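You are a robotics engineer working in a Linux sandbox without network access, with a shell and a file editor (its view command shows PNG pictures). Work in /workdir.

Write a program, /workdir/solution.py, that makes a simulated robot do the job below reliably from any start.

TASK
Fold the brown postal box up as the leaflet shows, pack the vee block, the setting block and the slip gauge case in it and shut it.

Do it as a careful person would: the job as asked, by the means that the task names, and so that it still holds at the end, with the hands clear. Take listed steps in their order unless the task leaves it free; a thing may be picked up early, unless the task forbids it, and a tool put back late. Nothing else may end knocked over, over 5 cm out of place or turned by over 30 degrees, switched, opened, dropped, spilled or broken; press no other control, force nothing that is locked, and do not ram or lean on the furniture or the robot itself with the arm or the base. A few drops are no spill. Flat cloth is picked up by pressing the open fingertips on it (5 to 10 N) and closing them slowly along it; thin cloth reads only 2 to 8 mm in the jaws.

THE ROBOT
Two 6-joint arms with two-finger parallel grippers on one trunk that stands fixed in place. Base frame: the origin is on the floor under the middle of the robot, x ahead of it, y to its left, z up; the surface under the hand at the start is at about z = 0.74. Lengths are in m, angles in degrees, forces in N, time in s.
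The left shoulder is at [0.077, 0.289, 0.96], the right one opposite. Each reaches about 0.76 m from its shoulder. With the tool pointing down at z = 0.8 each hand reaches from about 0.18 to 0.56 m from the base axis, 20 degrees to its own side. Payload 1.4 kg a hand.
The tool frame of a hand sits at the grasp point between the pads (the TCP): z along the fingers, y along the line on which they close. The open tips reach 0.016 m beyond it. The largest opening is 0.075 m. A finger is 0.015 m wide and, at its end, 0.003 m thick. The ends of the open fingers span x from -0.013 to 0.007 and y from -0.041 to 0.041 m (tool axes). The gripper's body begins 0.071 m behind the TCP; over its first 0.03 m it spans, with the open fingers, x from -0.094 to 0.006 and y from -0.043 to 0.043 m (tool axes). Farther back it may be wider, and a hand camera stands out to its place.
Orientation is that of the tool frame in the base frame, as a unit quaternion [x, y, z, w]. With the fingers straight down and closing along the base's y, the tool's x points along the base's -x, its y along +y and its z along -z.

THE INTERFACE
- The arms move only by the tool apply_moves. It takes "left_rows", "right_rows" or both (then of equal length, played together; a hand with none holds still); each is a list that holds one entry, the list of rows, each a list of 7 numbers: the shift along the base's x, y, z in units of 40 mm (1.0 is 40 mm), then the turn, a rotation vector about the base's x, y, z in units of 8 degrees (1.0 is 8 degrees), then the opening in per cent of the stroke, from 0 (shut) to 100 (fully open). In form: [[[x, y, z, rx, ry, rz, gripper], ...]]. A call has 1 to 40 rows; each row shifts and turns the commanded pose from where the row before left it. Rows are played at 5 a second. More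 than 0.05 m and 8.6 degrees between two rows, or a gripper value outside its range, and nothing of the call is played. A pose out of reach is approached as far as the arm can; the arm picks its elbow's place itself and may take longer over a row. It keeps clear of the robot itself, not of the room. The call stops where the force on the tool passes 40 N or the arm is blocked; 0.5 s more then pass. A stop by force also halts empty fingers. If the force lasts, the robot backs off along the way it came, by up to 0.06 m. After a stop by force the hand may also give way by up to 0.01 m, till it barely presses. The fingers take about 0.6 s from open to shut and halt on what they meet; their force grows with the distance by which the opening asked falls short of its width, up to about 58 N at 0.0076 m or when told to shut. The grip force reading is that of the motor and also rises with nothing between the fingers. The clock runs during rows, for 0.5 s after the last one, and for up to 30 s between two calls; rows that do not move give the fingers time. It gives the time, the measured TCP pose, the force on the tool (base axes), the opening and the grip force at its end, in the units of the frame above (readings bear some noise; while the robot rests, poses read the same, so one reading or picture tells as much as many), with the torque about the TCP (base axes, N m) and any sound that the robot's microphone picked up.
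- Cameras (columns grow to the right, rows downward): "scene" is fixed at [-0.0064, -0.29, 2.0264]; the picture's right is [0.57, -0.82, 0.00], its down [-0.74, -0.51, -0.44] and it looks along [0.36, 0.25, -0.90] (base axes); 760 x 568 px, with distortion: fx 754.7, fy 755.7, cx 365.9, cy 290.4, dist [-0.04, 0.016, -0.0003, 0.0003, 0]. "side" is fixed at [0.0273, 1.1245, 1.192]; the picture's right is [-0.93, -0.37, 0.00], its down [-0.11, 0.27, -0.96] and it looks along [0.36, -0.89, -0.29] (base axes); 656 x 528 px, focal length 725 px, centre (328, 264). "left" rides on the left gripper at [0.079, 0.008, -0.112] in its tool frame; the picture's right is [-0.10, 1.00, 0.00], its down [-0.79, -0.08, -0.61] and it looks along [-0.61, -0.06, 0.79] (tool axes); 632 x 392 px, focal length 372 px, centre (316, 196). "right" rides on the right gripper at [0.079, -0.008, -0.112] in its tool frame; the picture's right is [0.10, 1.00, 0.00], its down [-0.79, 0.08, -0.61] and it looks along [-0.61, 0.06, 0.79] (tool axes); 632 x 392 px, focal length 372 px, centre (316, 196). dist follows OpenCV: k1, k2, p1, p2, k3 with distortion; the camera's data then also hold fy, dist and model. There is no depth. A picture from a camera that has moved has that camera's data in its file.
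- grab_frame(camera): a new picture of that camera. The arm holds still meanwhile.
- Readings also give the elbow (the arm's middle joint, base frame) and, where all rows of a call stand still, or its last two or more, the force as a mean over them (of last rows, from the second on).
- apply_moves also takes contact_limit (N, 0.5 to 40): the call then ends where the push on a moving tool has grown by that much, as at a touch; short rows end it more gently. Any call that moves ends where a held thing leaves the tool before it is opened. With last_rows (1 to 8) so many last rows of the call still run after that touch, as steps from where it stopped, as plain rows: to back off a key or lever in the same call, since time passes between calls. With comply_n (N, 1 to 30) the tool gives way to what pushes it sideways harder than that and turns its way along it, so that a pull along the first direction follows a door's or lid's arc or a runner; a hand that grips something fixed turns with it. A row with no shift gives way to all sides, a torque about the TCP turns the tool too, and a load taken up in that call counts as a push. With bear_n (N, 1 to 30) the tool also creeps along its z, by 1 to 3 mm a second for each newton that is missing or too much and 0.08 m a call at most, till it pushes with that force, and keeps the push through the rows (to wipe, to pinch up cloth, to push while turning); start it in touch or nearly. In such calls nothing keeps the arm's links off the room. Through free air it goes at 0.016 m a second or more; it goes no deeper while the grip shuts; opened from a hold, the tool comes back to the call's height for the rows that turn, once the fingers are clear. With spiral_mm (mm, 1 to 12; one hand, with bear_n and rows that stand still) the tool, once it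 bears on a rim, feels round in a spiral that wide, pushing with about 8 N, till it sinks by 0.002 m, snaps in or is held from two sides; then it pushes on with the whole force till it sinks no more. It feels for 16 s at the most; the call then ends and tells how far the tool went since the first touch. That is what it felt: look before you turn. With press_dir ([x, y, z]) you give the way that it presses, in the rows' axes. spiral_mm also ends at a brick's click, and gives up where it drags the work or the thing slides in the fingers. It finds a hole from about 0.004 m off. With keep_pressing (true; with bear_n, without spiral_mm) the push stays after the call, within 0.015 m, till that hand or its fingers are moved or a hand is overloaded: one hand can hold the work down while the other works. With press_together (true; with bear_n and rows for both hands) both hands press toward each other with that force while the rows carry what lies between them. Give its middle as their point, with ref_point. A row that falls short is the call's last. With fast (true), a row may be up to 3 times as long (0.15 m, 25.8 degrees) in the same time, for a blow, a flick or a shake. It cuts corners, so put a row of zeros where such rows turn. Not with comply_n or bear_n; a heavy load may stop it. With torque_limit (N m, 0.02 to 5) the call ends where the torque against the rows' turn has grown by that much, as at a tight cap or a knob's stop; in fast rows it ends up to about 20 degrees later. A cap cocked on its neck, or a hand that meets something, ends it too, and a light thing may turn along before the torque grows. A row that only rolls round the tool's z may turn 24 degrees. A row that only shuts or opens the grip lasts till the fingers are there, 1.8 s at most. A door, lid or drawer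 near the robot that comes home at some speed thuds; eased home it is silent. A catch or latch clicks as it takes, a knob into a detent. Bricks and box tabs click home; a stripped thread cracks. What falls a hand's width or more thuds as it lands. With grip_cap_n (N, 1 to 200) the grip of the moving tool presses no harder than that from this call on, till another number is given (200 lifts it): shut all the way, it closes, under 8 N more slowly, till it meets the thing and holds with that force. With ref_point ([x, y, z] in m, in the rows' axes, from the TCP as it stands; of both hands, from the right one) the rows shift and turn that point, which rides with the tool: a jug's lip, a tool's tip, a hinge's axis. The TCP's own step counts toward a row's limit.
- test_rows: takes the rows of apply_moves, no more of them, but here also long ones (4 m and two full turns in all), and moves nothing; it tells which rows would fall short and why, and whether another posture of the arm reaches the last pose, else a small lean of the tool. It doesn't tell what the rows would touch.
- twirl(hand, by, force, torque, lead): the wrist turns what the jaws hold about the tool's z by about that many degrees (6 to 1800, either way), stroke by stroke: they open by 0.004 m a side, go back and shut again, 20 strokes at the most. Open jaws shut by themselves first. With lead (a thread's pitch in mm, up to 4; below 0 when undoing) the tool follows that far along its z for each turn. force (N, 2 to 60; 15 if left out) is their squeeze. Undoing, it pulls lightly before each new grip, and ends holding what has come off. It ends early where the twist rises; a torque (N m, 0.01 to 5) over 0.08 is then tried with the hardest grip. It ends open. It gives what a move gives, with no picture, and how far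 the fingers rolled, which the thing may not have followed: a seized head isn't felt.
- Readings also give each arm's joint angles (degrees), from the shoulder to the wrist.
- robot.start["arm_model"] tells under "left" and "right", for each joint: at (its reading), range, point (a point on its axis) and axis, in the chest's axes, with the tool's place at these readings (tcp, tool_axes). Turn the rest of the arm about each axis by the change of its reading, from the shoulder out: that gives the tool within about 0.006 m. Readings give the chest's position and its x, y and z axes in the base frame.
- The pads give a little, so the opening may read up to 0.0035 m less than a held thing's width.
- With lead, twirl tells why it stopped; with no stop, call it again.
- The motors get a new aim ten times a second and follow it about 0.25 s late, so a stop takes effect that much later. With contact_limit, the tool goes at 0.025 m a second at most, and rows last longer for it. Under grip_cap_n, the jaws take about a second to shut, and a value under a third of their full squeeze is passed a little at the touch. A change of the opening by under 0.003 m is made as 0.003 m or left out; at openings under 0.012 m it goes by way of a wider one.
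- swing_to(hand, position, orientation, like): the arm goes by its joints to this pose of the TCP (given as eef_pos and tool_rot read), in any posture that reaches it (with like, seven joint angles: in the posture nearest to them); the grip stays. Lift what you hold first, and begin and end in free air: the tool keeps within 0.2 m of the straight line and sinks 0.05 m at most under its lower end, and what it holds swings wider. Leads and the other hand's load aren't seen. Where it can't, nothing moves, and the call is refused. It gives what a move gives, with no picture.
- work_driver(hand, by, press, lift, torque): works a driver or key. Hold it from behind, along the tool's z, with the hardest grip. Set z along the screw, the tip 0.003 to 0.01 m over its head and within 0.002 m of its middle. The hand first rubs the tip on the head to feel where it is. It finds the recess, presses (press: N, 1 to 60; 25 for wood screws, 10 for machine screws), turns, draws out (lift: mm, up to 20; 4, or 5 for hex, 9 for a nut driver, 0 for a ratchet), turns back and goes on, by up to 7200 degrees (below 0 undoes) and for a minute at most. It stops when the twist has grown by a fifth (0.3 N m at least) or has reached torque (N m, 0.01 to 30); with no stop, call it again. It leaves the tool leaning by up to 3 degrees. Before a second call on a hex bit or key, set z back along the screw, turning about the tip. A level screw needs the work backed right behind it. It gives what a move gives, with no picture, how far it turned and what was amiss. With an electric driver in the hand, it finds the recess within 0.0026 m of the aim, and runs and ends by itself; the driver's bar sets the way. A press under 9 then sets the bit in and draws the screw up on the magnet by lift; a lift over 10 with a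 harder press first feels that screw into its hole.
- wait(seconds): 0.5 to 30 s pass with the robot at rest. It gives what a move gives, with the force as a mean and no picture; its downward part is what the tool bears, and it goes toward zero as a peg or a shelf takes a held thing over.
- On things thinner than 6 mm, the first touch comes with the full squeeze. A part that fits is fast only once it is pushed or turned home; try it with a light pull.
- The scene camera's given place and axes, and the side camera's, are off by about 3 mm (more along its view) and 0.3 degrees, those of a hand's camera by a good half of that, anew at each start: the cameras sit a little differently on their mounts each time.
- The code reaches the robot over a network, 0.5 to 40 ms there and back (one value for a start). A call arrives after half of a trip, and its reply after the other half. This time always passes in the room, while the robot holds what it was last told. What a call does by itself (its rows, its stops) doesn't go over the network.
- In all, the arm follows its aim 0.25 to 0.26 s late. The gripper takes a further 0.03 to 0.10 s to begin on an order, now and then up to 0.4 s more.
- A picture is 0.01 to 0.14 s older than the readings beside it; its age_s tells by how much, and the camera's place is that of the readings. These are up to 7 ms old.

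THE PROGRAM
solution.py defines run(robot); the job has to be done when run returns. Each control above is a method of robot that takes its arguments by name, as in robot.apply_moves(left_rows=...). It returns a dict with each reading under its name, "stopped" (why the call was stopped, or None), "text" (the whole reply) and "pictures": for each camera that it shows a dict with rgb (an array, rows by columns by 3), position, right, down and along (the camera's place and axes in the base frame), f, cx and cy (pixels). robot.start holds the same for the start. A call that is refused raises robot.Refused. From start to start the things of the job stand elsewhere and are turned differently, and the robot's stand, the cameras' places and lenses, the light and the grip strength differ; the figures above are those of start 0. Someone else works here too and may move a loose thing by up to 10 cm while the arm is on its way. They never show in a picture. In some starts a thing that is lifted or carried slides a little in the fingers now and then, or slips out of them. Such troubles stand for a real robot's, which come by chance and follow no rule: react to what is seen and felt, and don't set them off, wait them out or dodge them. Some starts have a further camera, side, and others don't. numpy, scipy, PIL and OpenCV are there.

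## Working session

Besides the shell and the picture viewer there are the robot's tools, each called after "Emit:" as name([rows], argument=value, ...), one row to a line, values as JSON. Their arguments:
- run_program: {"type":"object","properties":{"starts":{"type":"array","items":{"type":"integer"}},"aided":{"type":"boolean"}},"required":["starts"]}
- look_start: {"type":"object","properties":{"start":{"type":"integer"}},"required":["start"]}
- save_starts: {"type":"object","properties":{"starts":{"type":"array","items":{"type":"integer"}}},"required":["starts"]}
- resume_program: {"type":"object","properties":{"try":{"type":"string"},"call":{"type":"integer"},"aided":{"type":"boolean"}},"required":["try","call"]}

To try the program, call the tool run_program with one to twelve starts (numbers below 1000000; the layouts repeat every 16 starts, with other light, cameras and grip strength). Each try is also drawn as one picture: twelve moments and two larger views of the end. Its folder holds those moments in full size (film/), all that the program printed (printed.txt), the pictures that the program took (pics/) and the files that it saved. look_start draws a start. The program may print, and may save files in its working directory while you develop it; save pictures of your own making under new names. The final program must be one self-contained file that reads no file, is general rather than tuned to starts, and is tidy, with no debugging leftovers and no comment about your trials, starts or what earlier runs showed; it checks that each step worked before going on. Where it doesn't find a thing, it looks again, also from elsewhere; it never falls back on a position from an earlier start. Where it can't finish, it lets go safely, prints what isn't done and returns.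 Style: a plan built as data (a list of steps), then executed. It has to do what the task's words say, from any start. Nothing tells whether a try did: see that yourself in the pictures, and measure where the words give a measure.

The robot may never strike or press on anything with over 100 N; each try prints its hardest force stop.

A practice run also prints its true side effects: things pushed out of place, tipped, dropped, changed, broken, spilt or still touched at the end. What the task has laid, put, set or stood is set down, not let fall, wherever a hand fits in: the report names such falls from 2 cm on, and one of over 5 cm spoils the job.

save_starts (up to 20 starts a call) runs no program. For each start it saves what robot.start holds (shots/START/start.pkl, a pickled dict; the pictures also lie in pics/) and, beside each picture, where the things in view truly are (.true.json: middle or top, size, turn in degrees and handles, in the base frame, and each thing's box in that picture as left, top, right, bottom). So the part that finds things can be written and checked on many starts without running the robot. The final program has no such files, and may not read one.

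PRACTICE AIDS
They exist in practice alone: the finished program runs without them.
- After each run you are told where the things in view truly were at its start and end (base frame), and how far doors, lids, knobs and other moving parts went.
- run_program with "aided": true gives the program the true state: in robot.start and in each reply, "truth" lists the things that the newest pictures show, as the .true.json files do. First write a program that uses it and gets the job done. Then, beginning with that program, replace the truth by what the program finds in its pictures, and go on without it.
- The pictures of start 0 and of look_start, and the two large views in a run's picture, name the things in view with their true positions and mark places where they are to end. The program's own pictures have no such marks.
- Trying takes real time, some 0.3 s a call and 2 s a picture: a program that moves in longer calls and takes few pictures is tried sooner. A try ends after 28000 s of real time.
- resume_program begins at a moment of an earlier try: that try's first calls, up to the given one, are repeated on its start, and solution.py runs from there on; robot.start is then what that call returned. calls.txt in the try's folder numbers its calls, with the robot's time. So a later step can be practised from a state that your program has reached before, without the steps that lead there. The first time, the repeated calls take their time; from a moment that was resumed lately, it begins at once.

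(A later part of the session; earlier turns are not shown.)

```bash
cd /workdir/dev && cat core.py model.py shape.py
```

```text
import math
from itertools import product
from typing import NamedTuple

import cv2
import numpy as np
from scipy.sparse.csgraph import dijkstra
from scipy.spatial.distance import cdist
from scipy.spatial.transform import Rotation
from scipy.ndimage import map_coordinates

HANDS = ('left', 'right')
TABLE_Z = 0.74
CARD = 0.003
TIP = 0.016
STROKE = 0.075
UP = np.array([0.0, 0.0, 1.0])
DOWN = np.diag([-1.0, 1.0, -1.0])
rad, deg = np.radians, np.degrees


def spin(vector):
    angle = math.hypot(*vector) + 1e-12
    K = cross_matrix(vector) / angle
    return np.eye(3) + math.sin(angle) * K + (1 - math.cos(angle)) * K @ K


def unspin(R):
    return Rotation.from_matrix(R).as_rotvec()


def about(axis, degrees):
    return spin(np.array(axis, float) * rad(degrees))


def Rx(d): return about((1, 0, 0), d)
def Ry(d): return about((0, 1, 0), d)
def Rz(d): return about((0, 0, 1), d)


def unit(v):
    v = np.asarray(v, float)
    return v / np.maximum(np.linalg.norm(v, axis=-1, keepdims=True), 1e-12)


def wrap(a):
    return (a + np.pi) % (2 * np.pi) - np.pi


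def orthonormal(R):
    u, _, vt = np.linalg.svd(R)
    return u @ vt


def cross_matrix(a):
    return np.array([[0, -a[2], a[1]], [a[2], 0, -a[0]], [-a[1], a[0], 0]])


def other(hand):
    return HANDS[1 - HANDS.index(hand)]


class Trouble(Exception):
    """A step did not work."""


class Chain:
    """Kinematics of one arm."""

    def __init__(self, model, chest):
        self.used = [i for i, r in enumerate(model['range']) if r[1] > r[0]]
        self.q0 = rad(np.array(model['at'])[self.used])
        self.limits = rad(np.array(model['range'])[self.used])
        self.points = np.array(model['point'])[self.used] + chest
        self.axes = unit(np.array(model['axis'])[self.used])
        self.p0 = np.array(model['tcp']) + chest
        self.R0 = orthonormal(np.array(model['tool_axes']).T)
        self.K = np.array([cross_matrix(a) for a in self.axes])
        self.KK = self.K @ self.K
        a, b = self.axes[4], self.axes[5]
        s = np.linalg.lstsq(np.c_[a, -b], self.points[5] - self.points[4], rcond=None)[0]
        wrist = self.points[5] + s[1] * b
        self.wrist = self.R0.T @ (wrist - self.p0)
        self.foot = self.points[0] * [1, 1, 0]
        side = unit(self.axes[1] * [1, 1, 0])
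        out = np.cross(side, UP)
        flat = lambda p: complex((p - self.foot) @ out, p[2])
        self.shoulder = flat(self.points[1])
        self.links = np.diff([flat(p) for p in (*self.points[1:4], wrist)])
        self.azimuth0 = np.arctan2(out[1], out[0])
        self.bend0 = np.arcsin(self.R0[:, 2] @ side)
        along = unit(self.R0[:, 2] - side * (self.R0[:, 2] @ side))
        self.pitch0 = np.arctan2(along[2], along @ out)
        hinge = np.cross(along, side)
        self.roll0 = np.arctan2(hinge @ self.R0[:, 1], hinge @ self.R0[:, 0])
        self.signs = np.sign([self.axes[0, 2], -1, -self.axes[2] @ side, -self.axes[3] @ side,
                              self.axes[4] @ hinge, -self.axes[5] @ self.R0[:, 2]])

    def forward(self, q):
        """Tool place and axes, and each joint's point and axis, for rows of joint angles."""
        q = np.asarray(q, float)
        R = np.broadcast_to(np.eye(3), q.shape[:-1] + (3, 3))
        t = np.zeros(q.shape[:-1] + (3,))
        points, axes = [], []
        for i in range(6):
            points.append(R @ self.points[i] + t)
            axes.append(R @ self.axes[i])
            d = (q[..., i] - self.q0[i])[..., None, None]
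            R = R @ (np.eye(3) + np.sin(d) * self.K[i] + (1 - np.cos(d)) * self.KK[i])
            t = points[-1] - R @ self.points[i]
        return R @ self.p0 + t, R @ self.R0, np.stack(points, -2), np.stack(axes, -2)

    def inverse(self, p, R):
        """Elbow-up joint angles for rows of poses, and how far each lies beyond the arm's length."""
        wrist = p + R @ self.wrist
        azimuth = np.arctan2(wrist[..., 1] - self.foot[1], wrist[..., 0] - self.foot[0])
        out = np.stack([np.cos(azimuth), np.sin(azimuth), 0 * azimuth], -1)
        side = np.cross(UP, out)
        z = R[..., :, 2]
        lean = np.clip((z * side).sum(-1), -1, 1)
        along = unit(z - side * lean[..., None])
        pitch = wrap(np.arctan2(along[..., 2], (along * out).sum(-1)) - self.pitch0)
        hinge = np.cross(along, side)
        roll = np.arctan2((hinge * R[..., :, 1]).sum(-1), (hinge * R[..., :, 0]).sum(-1))
        span = (((wrist - self.foot) * out).sum(-1) + 1j * wrist[..., 2]
                - self.links[2] * np.exp(1j * pitch) - self.shoulder)
        a, b = np.abs(self.links[:2])
        d = np.clip(np.abs(span), abs(a - b) + 1e-4, a + b - 1e-6)
        upper = np.angle(span) + np.arccos((a * a + d * d - b * b) / (2 * a * d))
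        fore = np.angle(span) - np.arccos((b * b + d * d - a * a) / (2 * b * d))
        upper, fore = wrap(upper - np.angle(self.links[0])), wrap(fore - np.angle(self.links[1]))
        change = np.stack([azimuth - self.azimuth0, upper, fore - upper, pitch - fore,
                           np.arcsin(lean) - self.bend0, roll - self.roll0], -1)
        middle = self.limits.mean(1)
        return middle + wrap(self.q0 + self.signs * change - middle), np.abs(span) - d
from core import *


def mirrored(half):
    return half + [(-u, v) for u, v in half[::-1]]


def flipped(points):
    return [(-u, v) for u, v in points[::-1]]


# The blank in mm, as it lies flat: u runs across it, v towards the lid. name: (parent, crease, outline)
PANELS = {
    'base': (None, None, mirrored([(81.5, -71.5), (81.5, 71.5)])),
    'front': ('base', ((81.5, -71.5), (-81.5, -71.5)), mirrored([(81.5, -109.7), (81.5, -71.5)])),
    'top': ('front', ((79, -109.7), (-79, -109.7)), mirrored([(79, -116.4), (79, -109.7)])),
    'inner': ('top', ((79, -116.4), (-79, -116.4)),
              mirrored([(28, -152), (30, -155), (60, -155), (62, -152), (77, -152), (79, -116.4)])),
    'back': ('base', ((-81.5, 71.5), (81.5, 71.5)), mirrored([(81.5, 71.5), (81.5, 109.5)])),
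    'lid': ('back', ((-77, 109.5), (77, 109.5)), mirrored([(77, 109.5), (77, 114), (77, 238), (77, 242.8)])),
    'flap': ('lid', ((-72, 242.8), (72, 242.8)), mirrored([(72, 242.8), (61, 273)])),
}
for _name, _parent, _crease, _outline in (
        ('side', 'base', [(81.5, 68.1), (81.5, -68.1)], [(81.5, -68.1), (119.7, -68.1), (119.7, 68.1), (81.5, 68.1)]),
        ('front ear', 'side+', [(118, -68.1), (84.5, -68.1)],
         [(84.5, -68.1), (84.5, -117), (108, -117), (118, -97), (118, -68.1)]),
        ('back ear', 'side+', [(84.5, 68.1), (118, 68.1)],
         [(84.5, 68.1), (118, 68.1), (118, 96), (109, 115.3), (84.5, 115.3)]),
        ('wing', 'lid', [(77, 238), (77, 114)],
         [(77, 114), (85, 119), (95, 129), (102, 139), (107, 150), (107, 226), (77, 238)])):
    PANELS[_name + '+'] = (_parent, _crease, _outline)
    PANELS[_name + '-'] = (_parent.replace('+', '-'), flipped(_crease), flipped(_outline))
SLOTS = [[(27, -62.8), (63, -62.8), (63, -66.8), (27, -66.8)], [(-63, -62.8), (-27, -62.8), (-27, -66.8), (-63, -66.8)]]
CREASES = [name for name in PANELS if name != 'base']
NAMES = list(PANELS)


def on_blank(points):
    points = np.array(points, float) / 1000
    return np.concatenate([points, np.full(points.shape[:-1] + (1,), CARD / 2)], -1)


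HINGES = {name: (on_blank(PANELS[name][1]).mean(0), unit(np.diff(on_blank(PANELS[name][1]), axis=0)[0]))
          for name in CREASES}


def panel_frame(name, angles):
    """A panel's turn and shift from the flat blank, in the box's frame."""
    if name == 'base':
        return np.eye(3), np.zeros(3)
    middle, way = HINGES[name]
    turn = about(way, angles.get(name, 0.0))
    R, t = panel_frame(PANELS[name][0], angles)
    return R @ turn, R @ (middle - turn @ middle) + t


def fold(angles):
    return {name: panel_frame(name, angles) for name in NAMES}


def carries(crease, name):
    while name is not None and name != crease:
        name = PANELS[name][0]
    return name is not None


def edge_samples(step=0.004):
    """Points along all edges: place, direction, panel, and the crease they lie on (0 for a cut edge)."""
    rows = []
    for i, name in enumerate(NAMES):
        loops = [PANELS[name][2]] + (SLOTS if name == 'base' else [])
        for loop in map(on_blank, loops):
            for a, b in zip(loop, np.roll(loop, -1, 0)):
                length = np.linalg.norm(b - a)
                if length < 0.0038:
                    continue
                n = max(1, round(length / step))
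                for p in a + (b - a) * ((np.arange(n) + 0.5) / n)[:, None]:
                    on = 0
                    for k, other in enumerate(NAMES[1:], 1):
                        if name in (other, PANELS[other][0]):
                            c, d = on_blank(PANELS[other][1])
                            s = np.clip((p - c) @ (d - c) / ((d - c) @ (d - c)), 0, 1)
                            if np.linalg.norm(c + s * (d - c) - p) < 0.0006:
                                on = k
                    if on in (0, i):
                        rows.append((p, (b - a) / length, i, on))
    return [np.array(column) for column in zip(*rows)]


EDGE_POINT, EDGE_WAY, EDGE_PANEL, EDGE_CREASE = edge_samples()
CARRIES = np.array([[carries(crease, name) for crease in CREASES] for name in NAMES])
HULLS = [cv2.convexHull(on_blank(PANELS[name][2])[:, :2].astype(np.float32))[:, 0].astype(float) for name in NAMES]


def inside(hull, points):
    """How far points lie inside a convex outline (below zero outside)."""
    ways = unit(np.roll(hull, -1, 0) - hull)
    d = points[..., None, :] - hull
    return (ways[:, 0] * d[..., 1] - ways[:, 1] * d[..., 0]).min(-1)


def first_panel(placed, eye, rays):
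    """For rays from the eye (box frame): how many ray lengths away the first panel is, and which it is."""
    nearest, which = np.full(len(rays), np.inf), np.full(len(rays), -1)
    for i, name in enumerate(NAMES):
        R, t = placed[name]
        origin, d = R.T @ (eye - t), rays @ R
        with np.errstate(divide='ignore', invalid='ignore'):
            s = (CARD / 2 + np.sign(origin[2] - CARD / 2) * CARD / 2 - origin[2]) / d[:, 2]
            hit = (s > 0) & (s < nearest) & (inside(HULLS[i], origin[:2] + s[:, None] * d[:, :2]) > 0)
        nearest[hit], which[hit] = s[hit], i
    return nearest, which
from vision import *

# Balls that stand for the hand, in mm: tool x, y, z and radius. A finger's y is counted out from its pad.
FINGER_BALLS = np.array([
    [4, 1.4, 14.5, 1.6], [-3.5, 1.4, 14.5, 1.6], [3, 2.5, 3, 3], [-12, 2.5, 3, 3], [2, 4, -11, 4.5], [-20, 4, -11, 4.5],
    [-1, 7, -26, 7.5], [-16, 7, -26, 7.5], [-31, 7, -28, 7.5], [-4, 13, -46, 12], [-26, 13, -46, 12],
    [-48, 11, -44, 11], [-68, 12, -51, 10], [-86, 12, -55, 10], [-6, 16, -62, 13], [-82, 16, -62, 13]]) / 1000
HAND_BALLS = np.array([
    [-44, 0, -90, 33], [-44, 0, -115, 33], [-44, 0, -140, 35], [-44, 0, -166, 40],
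    [-18, 30, -72, 19], [-18, -30, -72, 19], [-70, 30, -72, 19], [-70, -30, -72, 19], [-14, 0, -72, 19],
    [-74, 0, -72, 19], [0, 0, -114, 10], [20, 0, -114, 10], [40, 0, -114, 11], [60, 0, -114, 12],
    [83, 0, -117, 24]]) / 1000
LINK_RADII = np.array([40, 45, 40, 55, 42, 36, 36, 36, 36, 40, 40]) / 1000
RADII = np.r_[FINGER_BALLS[:, 3], FINGER_BALLS[:, 3], HAND_BALLS[:, 3], LINK_RADII]
HAND_COUNT = len(RADII) - len(LINK_RADII)
BALL_DEPTH = np.r_[TIP - FINGER_BALLS[:, 2], TIP - FINGER_BALLS[:, 2], np.ones(len(HAND_BALLS) + len(LINK_RADII))]
COARSE = (RADII > 0.005) | (BALL_DEPTH < 0.002)
CHEST = np.array([[-0.15, -0.42, 0.75], [0.17, 0.42, 0.825]])


def arm_balls(chain, q, opening):
    """Centres of balls that cover an arm, for rows of true joint angles: fingers, hand, wrist, links."""
    p, R, points, axes = chain.forward(q)
    spread = np.broadcast_to(opening, p.shape[:-1])[..., None, None] * np.array([0, 0.5, 0])
    finger = FINGER_BALLS[:, :3] + spread
    local = np.concatenate([finger, finger * [1, -1, 1], HAND_BALLS[:, :3] + 0 * spread], -2)
    shoulder, elbow, knuckle = points[..., 1, :], points[..., 2, :], points[..., 3, :]
    wrist = p + R @ chain.wrist
    fore = knuckle - elbow
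    crook = np.cross(unit(fore), axes[..., 1, :]) * 0.06
    links = [(wrist + knuckle) / 2, knuckle, wrist + unit(points[..., 4, :] - wrist) * 0.055, elbow]
    links += [elbow + s * fore + (1 - s) * crook for s in (0.2, 0.35, 0.5, 0.65, 0.8)]
    links += [shoulder + s * (elbow - shoulder) for s in (0.4, 0.7)]
    return np.concatenate([p[..., None, :] + local @ np.swapaxes(R, -1, -2), np.stack(links, -2)], -2)


def panel_gaps(placed, centres, names=NAMES):
    """How far points (box frame) are from the nearest of these panels."""
    gap = np.full(centres.shape[:-1], np.inf)
    for name in names:
        R, t = placed[name]
        local = (centres - t) @ R
        gap = np.minimum(gap, np.hypot(np.maximum(-inside(HULLS[NAMES.index(name)], local[..., :2]), 0),
                                       np.maximum(np.abs(local[..., 2] - CARD / 2) - CARD / 2, 0)))
    return gap


def block_gaps(corners, points):
    return np.linalg.norm(np.maximum(np.maximum(corners[0] - points, points - corners[1]), 0), axis=-1)
```

```bash
cd /workdir/dev && cat motion.py
```

```text
from shape import *

LAG = rad([0.35, 1.1, 0.8, 0.7, 0.75, 0.65])
STIFFNESS = np.array([80.0, 80, 80, 10, 10, 10])
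ROOMY = 16


class Key(NamedTuple):
    """A pose on a hand's way: the point between the fingertips, the tool's axes, and how to get there."""
    tip: np.ndarray
    R: np.ndarray
    opening: float
    push: np.ndarray = np.zeros(3)
    twist: np.ndarray = np.zeros(3)
    pace: float = 1.0
    pause: int = 0
    note: str = ''

    def within(self, frame):
        R, t = frame
        return self._replace(tip=R @ self.tip + t, R=R @ self.R, push=R @ self.push, twist=R @ self.twist)

    def but(self, opening=None, back=0.0, shift=(0, 0, 0), **changes):
        """A plain key near this one; lengths in mm."""
        return Key(self.tip + (np.array(shift) - back * self.R[:, 2]) / 1000, self.R,
                   self.opening if opening is None else opening / 1000, **changes)


class Arm:
    def __init__(self, name, start):
        self.name = name
        self.chain = Chain(start['arm_model'][name], np.array(start['chest position']))
        self.read(start)
        self.forget()

    def read(self, reply):
        coarse = rad(np.array(reply[self.name + '_joint angles'])[self.chain.used])
        p, R, points, axes = self.chain.forward(coarse)
        J = np.cross(axes, p - points).T
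        miss = np.array(reply[self.name + '_eef_pos']) - p
        self.q = coarse + J.T @ np.linalg.solve(J @ J.T + 0.01 * np.eye(3), miss)
        self.opening = reply[self.name + '_gripper_width']
        self.force = np.array(reply[self.name + '_ft_force'])

    def forget(self):
        """Take the measured pose for the commanded one."""
        self.goal, self.command, self.grip = self.q, self.chain.forward(self.q)[:2], self.opening
        self.lag, self.key = np.zeros(6), None

    def friction(self, q):
        p, R, points, axes = self.chain.forward(q)
        return LAG * [1, 0.55 + abs(gravity_torques(points, axes, p, R)[1]) / 14, 1, 1, 1, 1]

    def row(self, q, opening, longest):
        """The row that brings the joints to q in spite of their friction."""
        self.lag = np.clip(self.lag + (q - self.goal) / rad(0.2), -1, 1) if (q != self.goal).any() else self.lag
        p, R = self.chain.forward(np.clip(q + self.lag * self.friction(q), *(self.chain.limits + [0.02, -0.02]).T))[:2]
        shift, turn = p - self.command[0], deg(unspin(R @ self.command[1].T))
        shift *= min(1, longest * 0.049 / (np.linalg.norm(shift) + 1e-12))
        turn *= min(1, longest * 8.5 / (np.linalg.norm(turn) + 1e-12))
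        self.goal, self.grip = q, opening
        self.command = (self.command[0] + shift, spin(rad(turn)) @ self.command[1])
        return [*(shift / 0.04).tolist(), *(turn / 8).tolist(), float(np.clip(opening / STROKE * 100, 0, 100))]


class Body:
    """Moves the arms to true poses, allowing for the errors of their readings and the softness of their joints."""

    def __init__(self, robot):
        self.robot = robot
        self.arms = {hand: Arm(hand, robot.start) for hand in HANDS}
        self.world = World({hand: arm.chain for hand, arm in self.arms.items()})
        self.casts, self.blocks = {}, {}
        self.reply = robot.start

    def take(self, reply):
        self.reply = reply
        for arm in self.arms.values():
            arm.read(reply)

    def view(self, camera):
        picture = self.robot.grab_frame(camera=camera)
        self.truth = picture.get('truth')
        arm = self.arms.get(camera)
        view = View(camera, picture['pictures'][camera], arm and arm.q, arm and arm.opening, self.casts.get(camera))
        self.casts[camera] = view.cast
        return view

    def key_at(self, hand, q):
        p, R = self.world.tool(hand, q)
        return Key(p + TIP * R[:, 2], R, self.arms[hand].grip)

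    def measured(self, hand):
        return self.key_at(hand, self.arms[hand].q)

    def wanted(self, hand):
        return self.arms[hand].key or self.key_at(hand, self.arms[hand].goal)

    def solve(self, hand, tip, R, push=None, twist=None):
        """Joint angles to ask for, and by how many degrees they keep within their ranges."""
        chain = self.arms[hand].chain
        q, over = chain.inverse(tip - TIP * R[..., 2], R)
        asked = q - self.world.joint_error(hand, q)
        if push is not None:
            points, axes = chain.forward(q)[2:]
            moments = np.cross(tip[..., None, :] - points, push[..., None, :]) + twist[..., None, :]
            asked = asked + (moments * axes).sum(-1) / STIFFNESS
        margin = deg(np.minimum(asked - chain.limits[:, 0], chain.limits[:, 1] - asked)) - [0, 0, 18, 0, 0, 0]
        return asked, np.where(over > 1e-5, -20 - 1000 * over, margin.min(-1) - 2)

    def joints(self, hand, keys):
        return self.solve(hand, *(np.array([getattr(k, f) for k in keys]) for f in ('tip', 'R', 'push', 'twist')))

    def balls(self, hand, q=None, opening=None):
        arm = self.arms[hand]
        q, opening = (arm.q, arm.opening) if q is None else (q, opening)
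        return arm_balls(arm.chain, q + self.world.joint_error(hand, q), opening)

    def sweep(self, hand, keys):
        """The balls of an arm at all these keys."""
        chain = self.arms[hand].chain
        q = chain.inverse(np.array([k.tip - TIP * k.R[:, 2] for k in keys]), np.array([k.R for k in keys]))[0]
        return arm_balls(chain, q, np.array([k.opening for k in keys]))

    def gaps(self, hand, asked, opening, partner=None, centres=None, box=None, touch=None):
        """Room to spare, in mm, for each row of joint angles. The fingers may meet the panels in `touch`."""
        told = arm_balls(self.arms[hand].chain, asked, opening)
        centres = self.balls(hand, asked, opening) if centres is None else centres
        column = self.arms[hand].chain.foot + [[0, 0, 0.8], [0, 0, 1.0]]
        (Rb, tb), placed = box or (self.world.box(), fold(self.world.angles()))
        far = BALL_DEPTH > (0 if touch is None else 0.05)
        apart, radii = centres[:, far], RADII[far]
        gaps = {'table': apart[..., 2] - radii - TABLE_Z + 0.002,
                'box': panel_gaps(placed, (apart - tb) @ Rb) - radii + 0.004,
                'chest': np.minimum(block_gaps(CHEST, told) - 0.021, block_gaps(CHEST, centres) - 0.005) - RADII,
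                'shoulder': (block_gaps(column, told) - RADII)[:, :HAND_COUNT] - 0.075,
                'upper arm': np.linalg.norm(told[:, HAND_COUNT - 1, None] - told[:, -2:], axis=-1) - 0.085}
        if touch is not None:
            near = ~far & (BALL_DEPTH > 0.005)
            others = [name for name in NAMES if name not in touch]
            gaps['fingers'] = 3 * (panel_gaps(placed, (centres[:, near] - tb) @ Rb, others) - RADII[near])
        for name, (R, t, corners) in self.blocks.items():
            gaps[name] = block_gaps(corners, (centres - t) @ R) - RADII - 0.003
        if partner is not None:
            partner = partner.reshape(-1, len(RADII), 3)[:, COARSE]
            between = cdist(centres[:, COARSE].reshape(-1, 3), partner.reshape(-1, 3)) - np.tile(RADII[COARSE], len(partner))
            gaps['other arm'] = between.min(1).reshape(len(centres), -1) - RADII[COARSE] - 0.018
        return {name: 1000 * gap.min(-1) for name, gap in gaps.items()}

    def play(self, ways, **options):
        """Play rows of (joint angles, opening) for one hand or both."""
        count = max(len(way) for way in ways.values())
        for first in range(0, count, 40):
            rows = {hand + '_rows': [[self.arms[hand].row(*way[min(i, len(way) - 1)], 3 if 'fast' in options else 1)
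                                      for i in range(first, min(first + 40, count))]] for hand, way in ways.items()}
            self.take(self.robot.apply_moves(**rows, **options))
            if self.reply['stopped'] or 'out of reach' in self.reply['text']:
                for hand in ways:
                    self.arms[hand].forget()
                raise Trouble(self.reply['stopped'] or 'a hand fell short')

    def follow(self, paths, **options):
        """Go through lists of keys, with both hands in step if there are two lists."""
        rows = {hand: [self.wanted(hand)] for hand in paths}
        for keys in zip(*paths.values()):
            legs = [(rows[hand][-1], key, unspin(key.R @ rows[hand][-1].R.T)) for hand, key in zip(paths, keys)]
            count = max(math.ceil(max(np.linalg.norm(b.tip - a.tip) / 0.012, deg(np.linalg.norm(turn)) / 5.5,
                                      np.linalg.norm(b.push - a.push) / 3, 0.01) / b.pace) for a, b, turn in legs)
            for hand, (a, b, turn) in zip(paths, legs):
                for s in np.arange(1, count) / count:
                    rows[hand].append(Key(a.tip + s * (b.tip - a.tip), spin(s * turn) @ a.R,
                                          *(x + s * (y - x) for x, y in zip(a[2:5], b[2:5]))))
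                rows[hand] += [b] * (1 + max(key.pause for key in keys))
        ways = {}
        for hand, keys in rows.items():
            q, margin = self.joints(hand, keys[1:])
            if margin.min() < -1:
                raise Trouble(f'out of reach of the {hand} hand')
            ways[hand] = [(angles, key.opening) for angles, key in zip(q, keys[1:])]
        self.play(ways, **options)
        for hand, keys in rows.items():
            self.arms[hand].key = keys[-1]

    def settle(self, hand):
        """Nudge the joints that friction holds off their goals."""
        arm = self.arms[hand]
        for _ in range(2):
            if np.linalg.norm(self.measured(hand).tip - self.key_at(hand, arm.goal).tip) < 0.0015:
                break
            miss = arm.goal - arm.q
            grow = np.where(miss * arm.lag > 0, np.minimum(np.abs(miss) / arm.friction(arm.q), 1), 0)
            arm.lag = np.where(np.abs(miss) > rad(0.12), np.sign(miss) * (1 + grow), 0)
            self.play({hand: [(arm.goal, arm.grip)] * 2})

    def route(self, hand, key):
        """Joint angles at the corners of a free way to the key."""
        arm, partner = self.arms[hand], self.balls(other(hand))
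        here, box = self.key_at(hand, arm.goal), (self.world.box(), fold(self.world.angles()))
        opening = max(arm.grip, key.opening)

        def room(q, opening=opening):
            return np.min(list(self.gaps(hand, q, opening, partner, box=box).values()), axis=0)

        side = 1 if hand == 'left' else -1
        vias = [k.but(back=back, shift=shift) for k in (here, key)
                for back, shift in ((40, (0, 0, 20)), (0, (0, 0, 70)), (0, (-30, 0, 150)), (0, (0, 90 * side, 60)))]
        q, margin = self.joints(hand, [key, *vias, self.home(hand)])
        if margin[0] < -1:
            raise Trouble(f'out of reach of the {hand} hand')
        nodes = np.vstack([arm.goal, q[margin >= -1]])
        chance = np.random.default_rng(0)
        pairs = chance.integers(len(nodes), size=(40, 2))
        nodes = np.vstack([nodes, np.clip(nodes[pairs].mean(1) + chance.normal(0, 0.3, (40, 6)),
                                          *(arm.chain.limits + [0.1, -0.1]).T)])
        ends = room(nodes)
        keep = (ends > ROOMY) | (np.arange(len(nodes)) < 2)
        nodes, ends = nodes[keep], np.minimum(ends[keep] - 2, ROOMY)
        lengths = cdist(nodes, nodes, 'seuclidean', V=[0.3, 0.3, 0.3, 1, 1, 2]) + 0.3
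        while True:
            total, before = dijkstra(lengths, indices=1, return_predecessors=True)
            if np.isinf(total[0]):
                raise Trouble(f'no free way for the {hand} hand')
            chain = [0]
            while chain[-1] != 1:
                chain.append(before[chain[-1]])
            for a, b in zip(chain, chain[1:]):
                s = np.linspace(0, 1, 5 + int(lengths[a, b] * 9))
                need = np.minimum(np.minimum(ends[a] + 25 * s, ends[b] + 25 * (1 - s)), ROOMY)
                if (room(nodes[a] + s[:, None] * (nodes[b] - nodes[a])) < need).any():
                    lengths[a, b] = lengths[b, a] = 0
                    break
            else:
                return nodes[chain]

    def travel(self, hand, key):
        """Go to a key through free air."""
        corners, rows = self.route(hand, key), []
        for a, b in zip(corners, corners[1:]):
            p, R = self.arms[hand].chain.forward(np.linspace(a, b, 11))[:2]
            turns = deg(np.linalg.norm(unspin(R[1:] @ R[:-1].transpose(0, 2, 1)), axis=1))
            count = math.ceil(10 * max(np.linalg.norm(np.diff(p, axis=0), axis=1).max() / 0.05, turns.max() / 13)) + 1
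            rows += [a + s * (b - a) for s in np.minimum((np.arange(count) + 0.5) / (count - 1 + 1e-9), 1)]
        self.play({hand: [(q, key.opening) for q in rows + rows[-1:]]}, fast=True)
        self.arms[hand].key = key

    @staticmethod
    def home(hand):
        return Key(np.array([0.32, 0.36 if hand == 'left' else -0.36, 0.94]), DOWN, STROKE)

    def rate(self, hand, keys, partner=None, box=None, touch=()):
        """The least room, in mm or degrees, that a hand has at these keys, by what bounds it."""
        asked, margin = self.joints(hand, keys)
        gaps = self.gaps(hand, asked, np.array([k.opening for k in keys]), partner, self.sweep(hand, keys), box, touch)
        return {'joints': margin.min(), **{name: gap.min() for name, gap in gaps.items()}}

    def choose(self, options, hands=HANDS, frame=None, angles=None, partner=None, touch=()):
        """The best (merit, hand, keys) of several (cost, keys in the box's frame) ways to do one thing."""
        frame = frame or self.world.box()
        box = (frame, fold({**self.world.angles(), **(angles or {})}))
        tips, R = (np.array([[key[i] for key in keys] for _, keys in options]) for i in (0, 1))
        hopes = []
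        for hand in hands:
            q, margin = self.solve(hand, tips @ frame[0].T + frame[1], frame[0] @ R)
            whole = np.abs(np.diff(q[..., 5], axis=1)).max(1, initial=0) < 2.2
            hopes += [(merit(m, cost), hand, cost, keys) for m, (cost, keys) in zip(np.where(whole, margin.min(1), -90), options)]
        best = (-np.inf, None, None)
        for hope, hand, cost, keys in sorted(hopes, key=lambda h: -h[0]):
            if hope <= best[0]:
                break
            worth = merit(min(self.rate(hand, [k.within(frame) for k in keys], partner, box, touch).values()), cost)
            if worth > best[0]:
                best = (worth, hand, keys)
        return best


def merit(room, cost):
    """Above zero where there is room at all."""
    return 100 + min(room, ROOMY) - cost if room > 0 else room
```

```bash
cd /workdir/dev && cat moves.py xp.py
```

```text
from motion import *


def hand_axes(fingers, camera_side):
    z = unit(fingers)
    x = unit(np.array(camera_side, float) - z * (z @ camera_side))
    return np.c_[x, cross_matrix(z) @ x, z]


def pose(tip, R, opening, finger=0, **how):
    """A key from lengths in mm; with `finger` (+1 or -1 along the tool's y) the place is that finger's tip."""
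    return Key((np.array(tip, float) - R[:, 1] * finger * opening / 2) / 1000, R, opening / 1000, **how)


def on_panel(name, angles, out, along=0.0, above=0.0):
    """A point (mm) given from the middle of a panel's crease, and the panel's axes: out, along, above."""
    middle, way = HINGES[name]
    R, t = panel_frame(name, angles)
    axes = R @ np.c_[cross_matrix(UP) @ way, way, UP]
    return (R @ middle + t) * 1000 + axes @ [out, along, above], axes


def pinch(name, angles, out, along, slant, camera, opening, above=0.0, roll=0.0, **how):
    """The fingers on both faces of a panel, pointing at its crease but for the slant."""
    tip, axes = on_panel(name, angles, out, along, above)
    c, s = math.cos(rad(slant)), math.sin(rad(slant))
    R = about(axes[:, 1], roll) @ hand_axes(axes @ [-c, s, 0], axes @ [s, c, 0] * camera)
    return pose(tip, R, opening, **how)


def variants(way, **choices):
    return [way(**dict(zip(choices, values))) for values in product(*choices.values())]


def pins(spots=tuple(product((-50, 0, 50), (-40, 0, 45, 140, 200))), force=16):
    """Press the blank onto the table with the shut fingers."""
    def way(spot, lean, yaw):
        down = pose((*spot, 3), spin(rad([*lean, 0])) @ Rz(yaw) @ DOWN, 0, push=-force * UP)
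        return 0.2 * np.hypot(*lean), [down.but(shift=(0, 0, 50)), down.but(shift=(0, 0, 4)), down]
    return variants(way, spot=spots, lean=list(product((-16, 0, 16), repeat=2)), yaw=range(0, 360, 45))


def flicks(ear, force=5.5, lean=8):
    """Push on the end of a flat ear and lift it by friction."""
    middle, way = HINGES[ear]
    su, sv = np.sign(middle[:2])
    length, u = (49, su * 97) if sv < 0 else (47.2, su * 102)

    def way(tilt, camera):
        R = Ry(tilt) @ Rx(-sv * lean) @ hand_axes(-UP, (camera, 0, 0))
        at = lambda s, z, f=0, d=0, **how: pose((u, sv * (68.1 + s), z), R, 50, np.sign(R[1, 1] * sv),
                                                push=np.array([0, -sv * f, -d]), **how)
        return 0.4 * abs(tilt), [at(length + 6, 45), at(length + 6, 8, note='settle'), at(length + 6, -1, 0, 2.5, pace=0.5, note='down'),
                                 at(length, -1, force, 2.5, pace=0.5, note='push'), at(length, 1, force, -1, pace=0.4, note='unload'),
                                 at(length * 0.94, 19, force / 2, -1, pace=0.5), at(length * 0.77, 33, 1, -0.5, pace=0.6, note='40'),
                                 at(length * 0.5, 43, 1, pace=0.6), at(8, 40, 1, pace=0.6), at(-10, 34, 1, pause=2, note='up'), at(35, 36), at(35, 70)]
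    return variants(way, tilt=(-20, -10, 0, 10, 20), camera=(-1, 1))


def hauls(ear, angles, top):
    """Raise a side by its standing ear."""
    side = PANELS[ear][0]
    outward = np.sign(HINGES[ear][0][0] * HINGES[ear][1][0])
    first = angles[side]

    def way(slant, camera, bend):
        at = lambda a, g, **how: pinch(ear, {ear: bend, side: a}, 16, 0, -slant * outward, camera, g, **how)
        wide = at(first, 50, above=-10)
        return 0.1 * abs(slant + first - 40) + 0.1 * abs(bend - 75), [
            wide.but(back=45), wide, at(first, 24, pace=0.4), at(first, 0, pause=2, note='grip'),
            *[at(a, 0) for a in np.linspace(first, top, 6)[1:-1]], at(top, 0, pause=4, note='top'),
            at(top * 0.75, 0), at(top / 2, 0), at(top / 2, 40, pause=1), at(top / 2, 40).but(back=45)]
    return variants(way, slant=range(10, 91, 10), camera=(-1, 1), bend=(55, 65, 75, 85))


def sweeps(ear, angles, top=165):
    """Turn an ear in with the shut fingers."""
    su = np.sign(HINGES[ear][0][0])
    outward = su * np.sign(HINGES[ear][1][0])

    def way(lean, tilt, yaw):
        R = Rx(tilt) @ Ry(lean * su) @ Rz(yaw) @ DOWN

        def at(a, above=-5, force=1.3, **how):
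            tip, axes = on_panel(ear, {**angles, ear: a}, 34, -2 * outward, above)
            return pose(tip, R, 0, push=force * axes[:, 2], **how)
        first, last = at(angles[ear], -20, 0), at(65, -8, 0)
        return 0.2 * np.hypot(lean - 90 + angles[PANELS[ear][0]], tilt), [
            first.but(back=45), first, *[at(a, pace=0.8) for a in np.linspace(angles[ear] + 10, top, 7)[:-1]],
            at(top, pause=6, note='top'), at(130, -5, 0), at(95, -5, 0), last, last.but(back=45)]
    return variants(way, lean=(0, 12, 24, 36), tilt=(-24, -12, 0, 12, 24), yaw=(-90, 90))


def wall(front, bend):
    return {'front': front, 'top': bend / 2, 'inner': bend / 2}


def raises(force=6.5):
    """Flick the front up by its edge."""
    def way(u, tilt, camera, lean):
        R = Ry(tilt) @ Rx(lean) @ hand_axes(-UP, (camera, 0, 0))
        outer = -np.sign(R[1, 1])
        at = lambda v, z, f=0, d=0, **how: pose((u, v, z), R, 50, outer, push=np.array([0, f, -d]), **how)
        edge = lambda front, bend, f, d, out=35.6, **how: at(*on_panel('inner', wall(front, bend), out, 0, -2)[0][1:], f, d, pace=0.6, **how)
        return 0.3 * abs(tilt) + 0.3 * lean, [
            at(-159, 45), at(-159, 8, note='settle'), at(-159, -1, 0, 2.5, pace=0.5), at(-152, -1, force, 2.5, pace=0.5),
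            at(-152, 1, force, -1, pace=0.4, note='unload'), edge(8, 8, force, -1), edge(18, 18, 5, -1, note='18'), edge(35, 20, 4, -1),
            edge(55, 20, 4, 0, note='55'), edge(72, 20, 4, 0, 28), edge(92, 20, 4, 0, 22, pause=4, note='92'), edge(40, 0, 0, 0, 28), at(-145, 45), at(-145, 80)]
    return variants(way, u=(-14, 0, 14), tilt=(-24, -12, 0, 12, 24), camera=(-1, 1), lean=(8, 16))


def curls(angles):
    """Take hold of the inner wall and bend its two creases."""
    def way(u, tilt, camera, top):
        hold = lambda front, bend, g=0, **how: pinch('inner', wall(front, bend), 13, -u, tilt, -camera, g, **how)
        twist = np.array([-0.3, 0, 0])
        first = hold(angles['front'], angles['top'] + angles['inner'], 36, roll=10)
        return 0.2 * abs(tilt) + 0.4 * (140 - top), [
            first.but(back=45), first, first.but(0, pause=2, note='grip'), hold(55, 45, twist=twist),
            hold(30, top - 30, twist=twist, push=-6 * UP, pause=8, note='top'), hold(70, top - 70, twist=twist, pause=4, note='front'),
            hold(45, 50), hold(45, 50, 30, pause=1), hold(45, 50, 30).but(back=45)]
    return variants(way, u=(-30, 0, 30), tilt=(-36, -24, -12, 0, 12, 24, 36), camera=(-1, 1), top=(110, 120, 130, 140))


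def tucks(angles):
    """Press the inner wall over the ears and squeeze it home."""
    front, bend = angles['front'], angles['top'] + angles['inner']

    def way(u, tilt, camera):
        def at(front, bend, lean, force, out=22, above=-3.5, opening=30, **how):
            tip, axes = on_panel('inner', wall(front, bend), out, -u, above)
            R = Rx(lean) @ Ry(tilt) @ hand_axes(-UP, (camera, 0, 0))
            return pose(tip, R, opening, np.sign(R[1, 1]), push=force * axes[:, 2], **how)
        first = at(front, bend, 25, 0, above=-16)
        home = pose((u, -68.2, 14), Ry(tilt) @ hand_axes(-UP, (camera, 0, 0)), 0)
        return 0.3 * abs(tilt), [
            first.but(back=40), first, at(front + 25, bend + 12, 25, 2, pace=0.6, note='a'), at(80, 75, 20, 4, above=-2, pace=0.6, note='b'),
            at(87, 100, 10, 7, above=-1.5, pace=0.6, opening=40, note='c'), at(87, 125, 5, 8, above=-1.5, pace=0.6, opening=36, note='d'),
            at(87, 148, 0, 0, above=-1.5, pace=0.5, opening=28, note='e')._replace(push=-7 * UP),
            home._replace(opening=0.012, pace=0.25, push=-3 * UP, note='f'), home._replace(pause=3, push=-3 * UP, note='squeeze'),
            home.but(26, pause=1), home.but(26, back=55)]
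    return variants(way, u=(0,), tilt=(-24, -12, 0, 12, 24), camera=(-1, 1))


def frame_at(x, y, yaw):
    return Rz(deg(yaw)), np.array([x, y, TABLE_Z])


def slides(angles, now, goal, walls=('side-', 'side+')):
    """Slide the box from one (x, y, yaw) to another by a standing wall."""
    R, t = frame_at(*now)
    frames = [(R.T @ a, R.T @ (b - t)) for a, b in (frame_at(*z) for z in np.linspace(now, goal, 5)[1:])]

    def way(name, along, slant, camera, steep):
        at = lambda g, **how: pinch(name, {**angles, name: angles[name] + steep}, 18, along, slant, camera, g, **how)
        last = at(30, pause=1).within(frames[-1])
        return 0.1 * abs(slant) + 0.1 * steep, [at(30).but(back=45), at(30), at(0, pause=2, note='grip'),
                                                *[at(0).within(f) for f in frames], at(0, pause=1).within(frames[-1]), last, last.but(back=45)]
    return variants(way, name=walls, along=(-35, 0, 35), slant=range(-45, 46, 15), camera=(-1, 1), steep=(0, 15, 30))
"""helpers for aided experiments"""
from moves import *
import pickle
np.set_printoptions(precision=1,suppress=True,linewidth=200)
TN={'left side':'side-','right side':'side+','left back ear':'back ear-','right back ear':'back ear+','left front ear':'front ear-','right front ear':'front ear+','back wall':'back','front wall':'front','lid':'lid','lid flap':'flap','wall top':'top','inner wall':'inner','left lid wing':'wing-','right lid wing':'wing+'}
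SH={'side-':'s-','side+':'s+','front ear-':'fe-','front ear+':'fe+','back ear-':'be-','back ear+':'be+','front':'fr','top':'tp','inner':'in','back':'bk','lid':'lid','flap':'fl','wing-':'w-','wing+':'w+'}
def tangles(T): return {TN[t['name'][17:]]:t['now'] for t in T if t['name'][17:] in TN}
def tbox(T):
    b=[t for t in T if t['name']=='brown postal box']
    return b[0] if b else None
def ints(a): return '('+','.join('%.0f'%x for x in a)+')'
def overlay(W,v):
    W.aim(v); pts,px,n,sw,free,idx=W.edges(v); im=v.rgb[...,::-1].copy()
    for (x,y),f in zip(px,free): cv2.circle(im,(int(round(x)),int(round(y))),1,(255,0,0) if f else (0,0,255),-1)
    return im
SEEN=set()
class X(Body):
    n=0; mock=False
    def take(s,reply):
        Body.take(s,reply)
        for l in reply.get('text','').split('\n'):
            k=''.join(c for c in l if not c.isdigit())
            if l.strip() and not l.startswith(('left joints','right joints','stops so','left_','right_','t:','chest','truth')): print('TEXT',l[:300])
    def boot(s):
        b=tbox(s.robot.start['truth']); W=s.world
        W.reset(W.at['box'],[*b['centre'][:2],rad(b['yaw'])],[.001,.001,rad(.5)])
        for h in HANDS: W.fit_mount(View(h,s.robot.start['pictures'][h],s.arms[h].q,STROKE))
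    def save(s):
        s.take(s.robot.wait(seconds=.5))
        pickle.dump((s.world.x,s.world.P,{h:(a.chain,a.goal,a.command,a.lag,a.grip) for h,a in s.arms.items()},s.casts,{h:a.key for h,a in s.arms.items()}),open('state_%.1f.pk'%s.reply['t'],'wb')); print('saved at t',s.reply['t'])
    def load(s,f):
        s.world.x,s.world.P,A,s.casts,*K=pickle.load(open(f,'rb'))
        for h,a in s.arms.items(): a.chain,a.goal,a.command,a.lag,a.grip=A[h]; s.world.chains[h]=a.chain; a.key=K[0][h] if K else None
    def look(s,c,fit=False,tag=''):
        v=s.view(c); s.n+=1
        pickle.dump(dict(name=c,pic=dict(rgb=v.rgb,position=v.given[1],right=v.given[0][:,0],down=v.given[0][:,1],along=v.given[0][:,2],f=v.f[0],fy=v.f[1],cx=v.c[0],cy=v.c[1],dist=v.dist),q=v.q,opening=v.opening,truth=s.truth,x=s.world.x.copy(),P=s.world.P.copy(),qs={h:(a.q,a.opening) for h,a in s.arms.items()}),open(f'v{s.n:02d}.pk','wb'))
        if fit: print('fit',c,*map(int,s.world.fit(v)))
        cv2.imwrite(f'o{s.n:02d}{c}{tag}.png',overlay(s.world,v) if fit else v.rgb[...,::-1])
        return v
    shown={}
    def st(s,tag,*hs):
        T=s.reply.get('truth') or []; b=tbox(T); Rb,tb=s.world.box()
        bb='' if b is None else 'box%s%+.0f t%s'%(ints(Rb.T@(np.array(b['centre'])-tb)*1000-[0,0,1]),b['yaw']-deg(s.world.x[2]),b['tilt'])
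        A=tangles(T); ch=[k for k in SH if k in A and abs(A[k]-s.shown.get(k,0))>1.5]; s.shown.update({k:A[k] for k in ch})
        print(tag,*[f"{h[0]} d{ints(Rb.T@(s.measured(h).tip-s.wanted(h).tip)*1000)} g{s.arms[h].opening*1000:.0f}" for h in hs],bb,' '.join(f'{SH[k]}={A[k]:.0f}' for k in ch))
    def sync(s,**guess):
        """take box pose and angles from truth"""
        W=s.world; W.expect(**{k:(a,.5) for k,a in guess.items()})
        if s.mock: return
        T=s.reply.get('truth') or []; b=tbox(T)
        if b: W.reset(W.at['box'],[*b['centre'][:2],rad(b['yaw'])],[.001,.001,rad(.5)])
        W.expect(**{k:(a,.5) for k,a in tangles(T).items()})
    def pick(s,options,hands=HANDS,partner=None,angles=None,tag='',touch=()):
        m,h,keys=s.choose(options,hands,partner=partner,angles=angles,touch=touch); F=s.world.box()
        r=s.rate(h,[k.within(F) for k in keys],partner,(F,fold({**s.world.angles(),**(angles or {})})),touch); k=min(r,key=r.get)
        print('best',tag,h,'merit %.0f'%m,k,'%.0f'%r[k]); assert m>0
        return h,keys
    def run(s,h,keys,cap=30,travel=True,looks=()):
        F=s.world.box(); keys=[k.within(F) for k in keys]
        if travel: s.travel(h,keys[0]); keys=keys[1:]
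        part=[]
        for i,k in enumerate(keys):
            part.append(k)
            if k.note or i==len(keys)-1:
                s.follow({h:part},grip_cap_n=cap); part=[]
                if k.note=='settle': s.settle(h)
                elif k.note: s.st(' '+k.note,h)
                if k.note in looks: s.look(h); s.look('scene')
    def park(s,h):
        if np.linalg.norm(s.wanted(h).tip-s.home(h).tip)>.05: s.travel(h,s.home(h))
    def do(s,tag,options,pin=None,hands=HANDS,angles=None,guess={},touch=NAMES,**k):
        if pin and len(hands)>1:
            def both(h):
                m,_,keys=s.choose(options,(h,),angles=angles,touch=touch)
                return min(m,s.choose(pin,(other(h),),partner=s.sweep(h,[x.within(s.world.box()) for x in keys]))[0]) if m>0 else m
            hands=(max(hands,key=both),)
        h,keys=s.pick(options,hands,angles=angles,tag=tag,touch=touch); o=other(h); F=s.world.box()
        if pin:
            _,pk=s.pick(pin,(o,),s.sweep(h,[x.within(F) for x in keys]),tag=' pin'); s.park(h); s.run(o,pk); s.st(' pinned',o); s.sync()
        else: s.park(o)
        s.run(h,keys,**k)
        if pin: s.park(h); s.run(o,pk[-2::-1],travel=False)
        s.st(' done'); s.sync(**guess); return h
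def resume(robot,f,n=15):
    S=pickle.load(open(f'/workdir/shots/{n}/start.pkl','rb'))
    for k in ('arm_model','chest position'): robot.start.setdefault(k,S[k])
    b=X(robot); b.load('/workdir/runs/'+f)
    if type(robot).__name__=='Mock':
        b.mock=True; robot.state['text']=''; robot.pose={h:a.command for h,a in b.arms.items()}; b.take(robot.rep())
    b.view('scene'); return b
def slide(b,x,y,yaw,**k):
    g=np.array([x,y,rad(yaw)]); b.do('slide',slides(b.world.angles(),b.world.x[:3].copy(),g,**k))
    if b.mock: b.world.x[:3]=g
    print('box at',b.world.x[:2]*1000,round(deg(b.world.x[2])))
```

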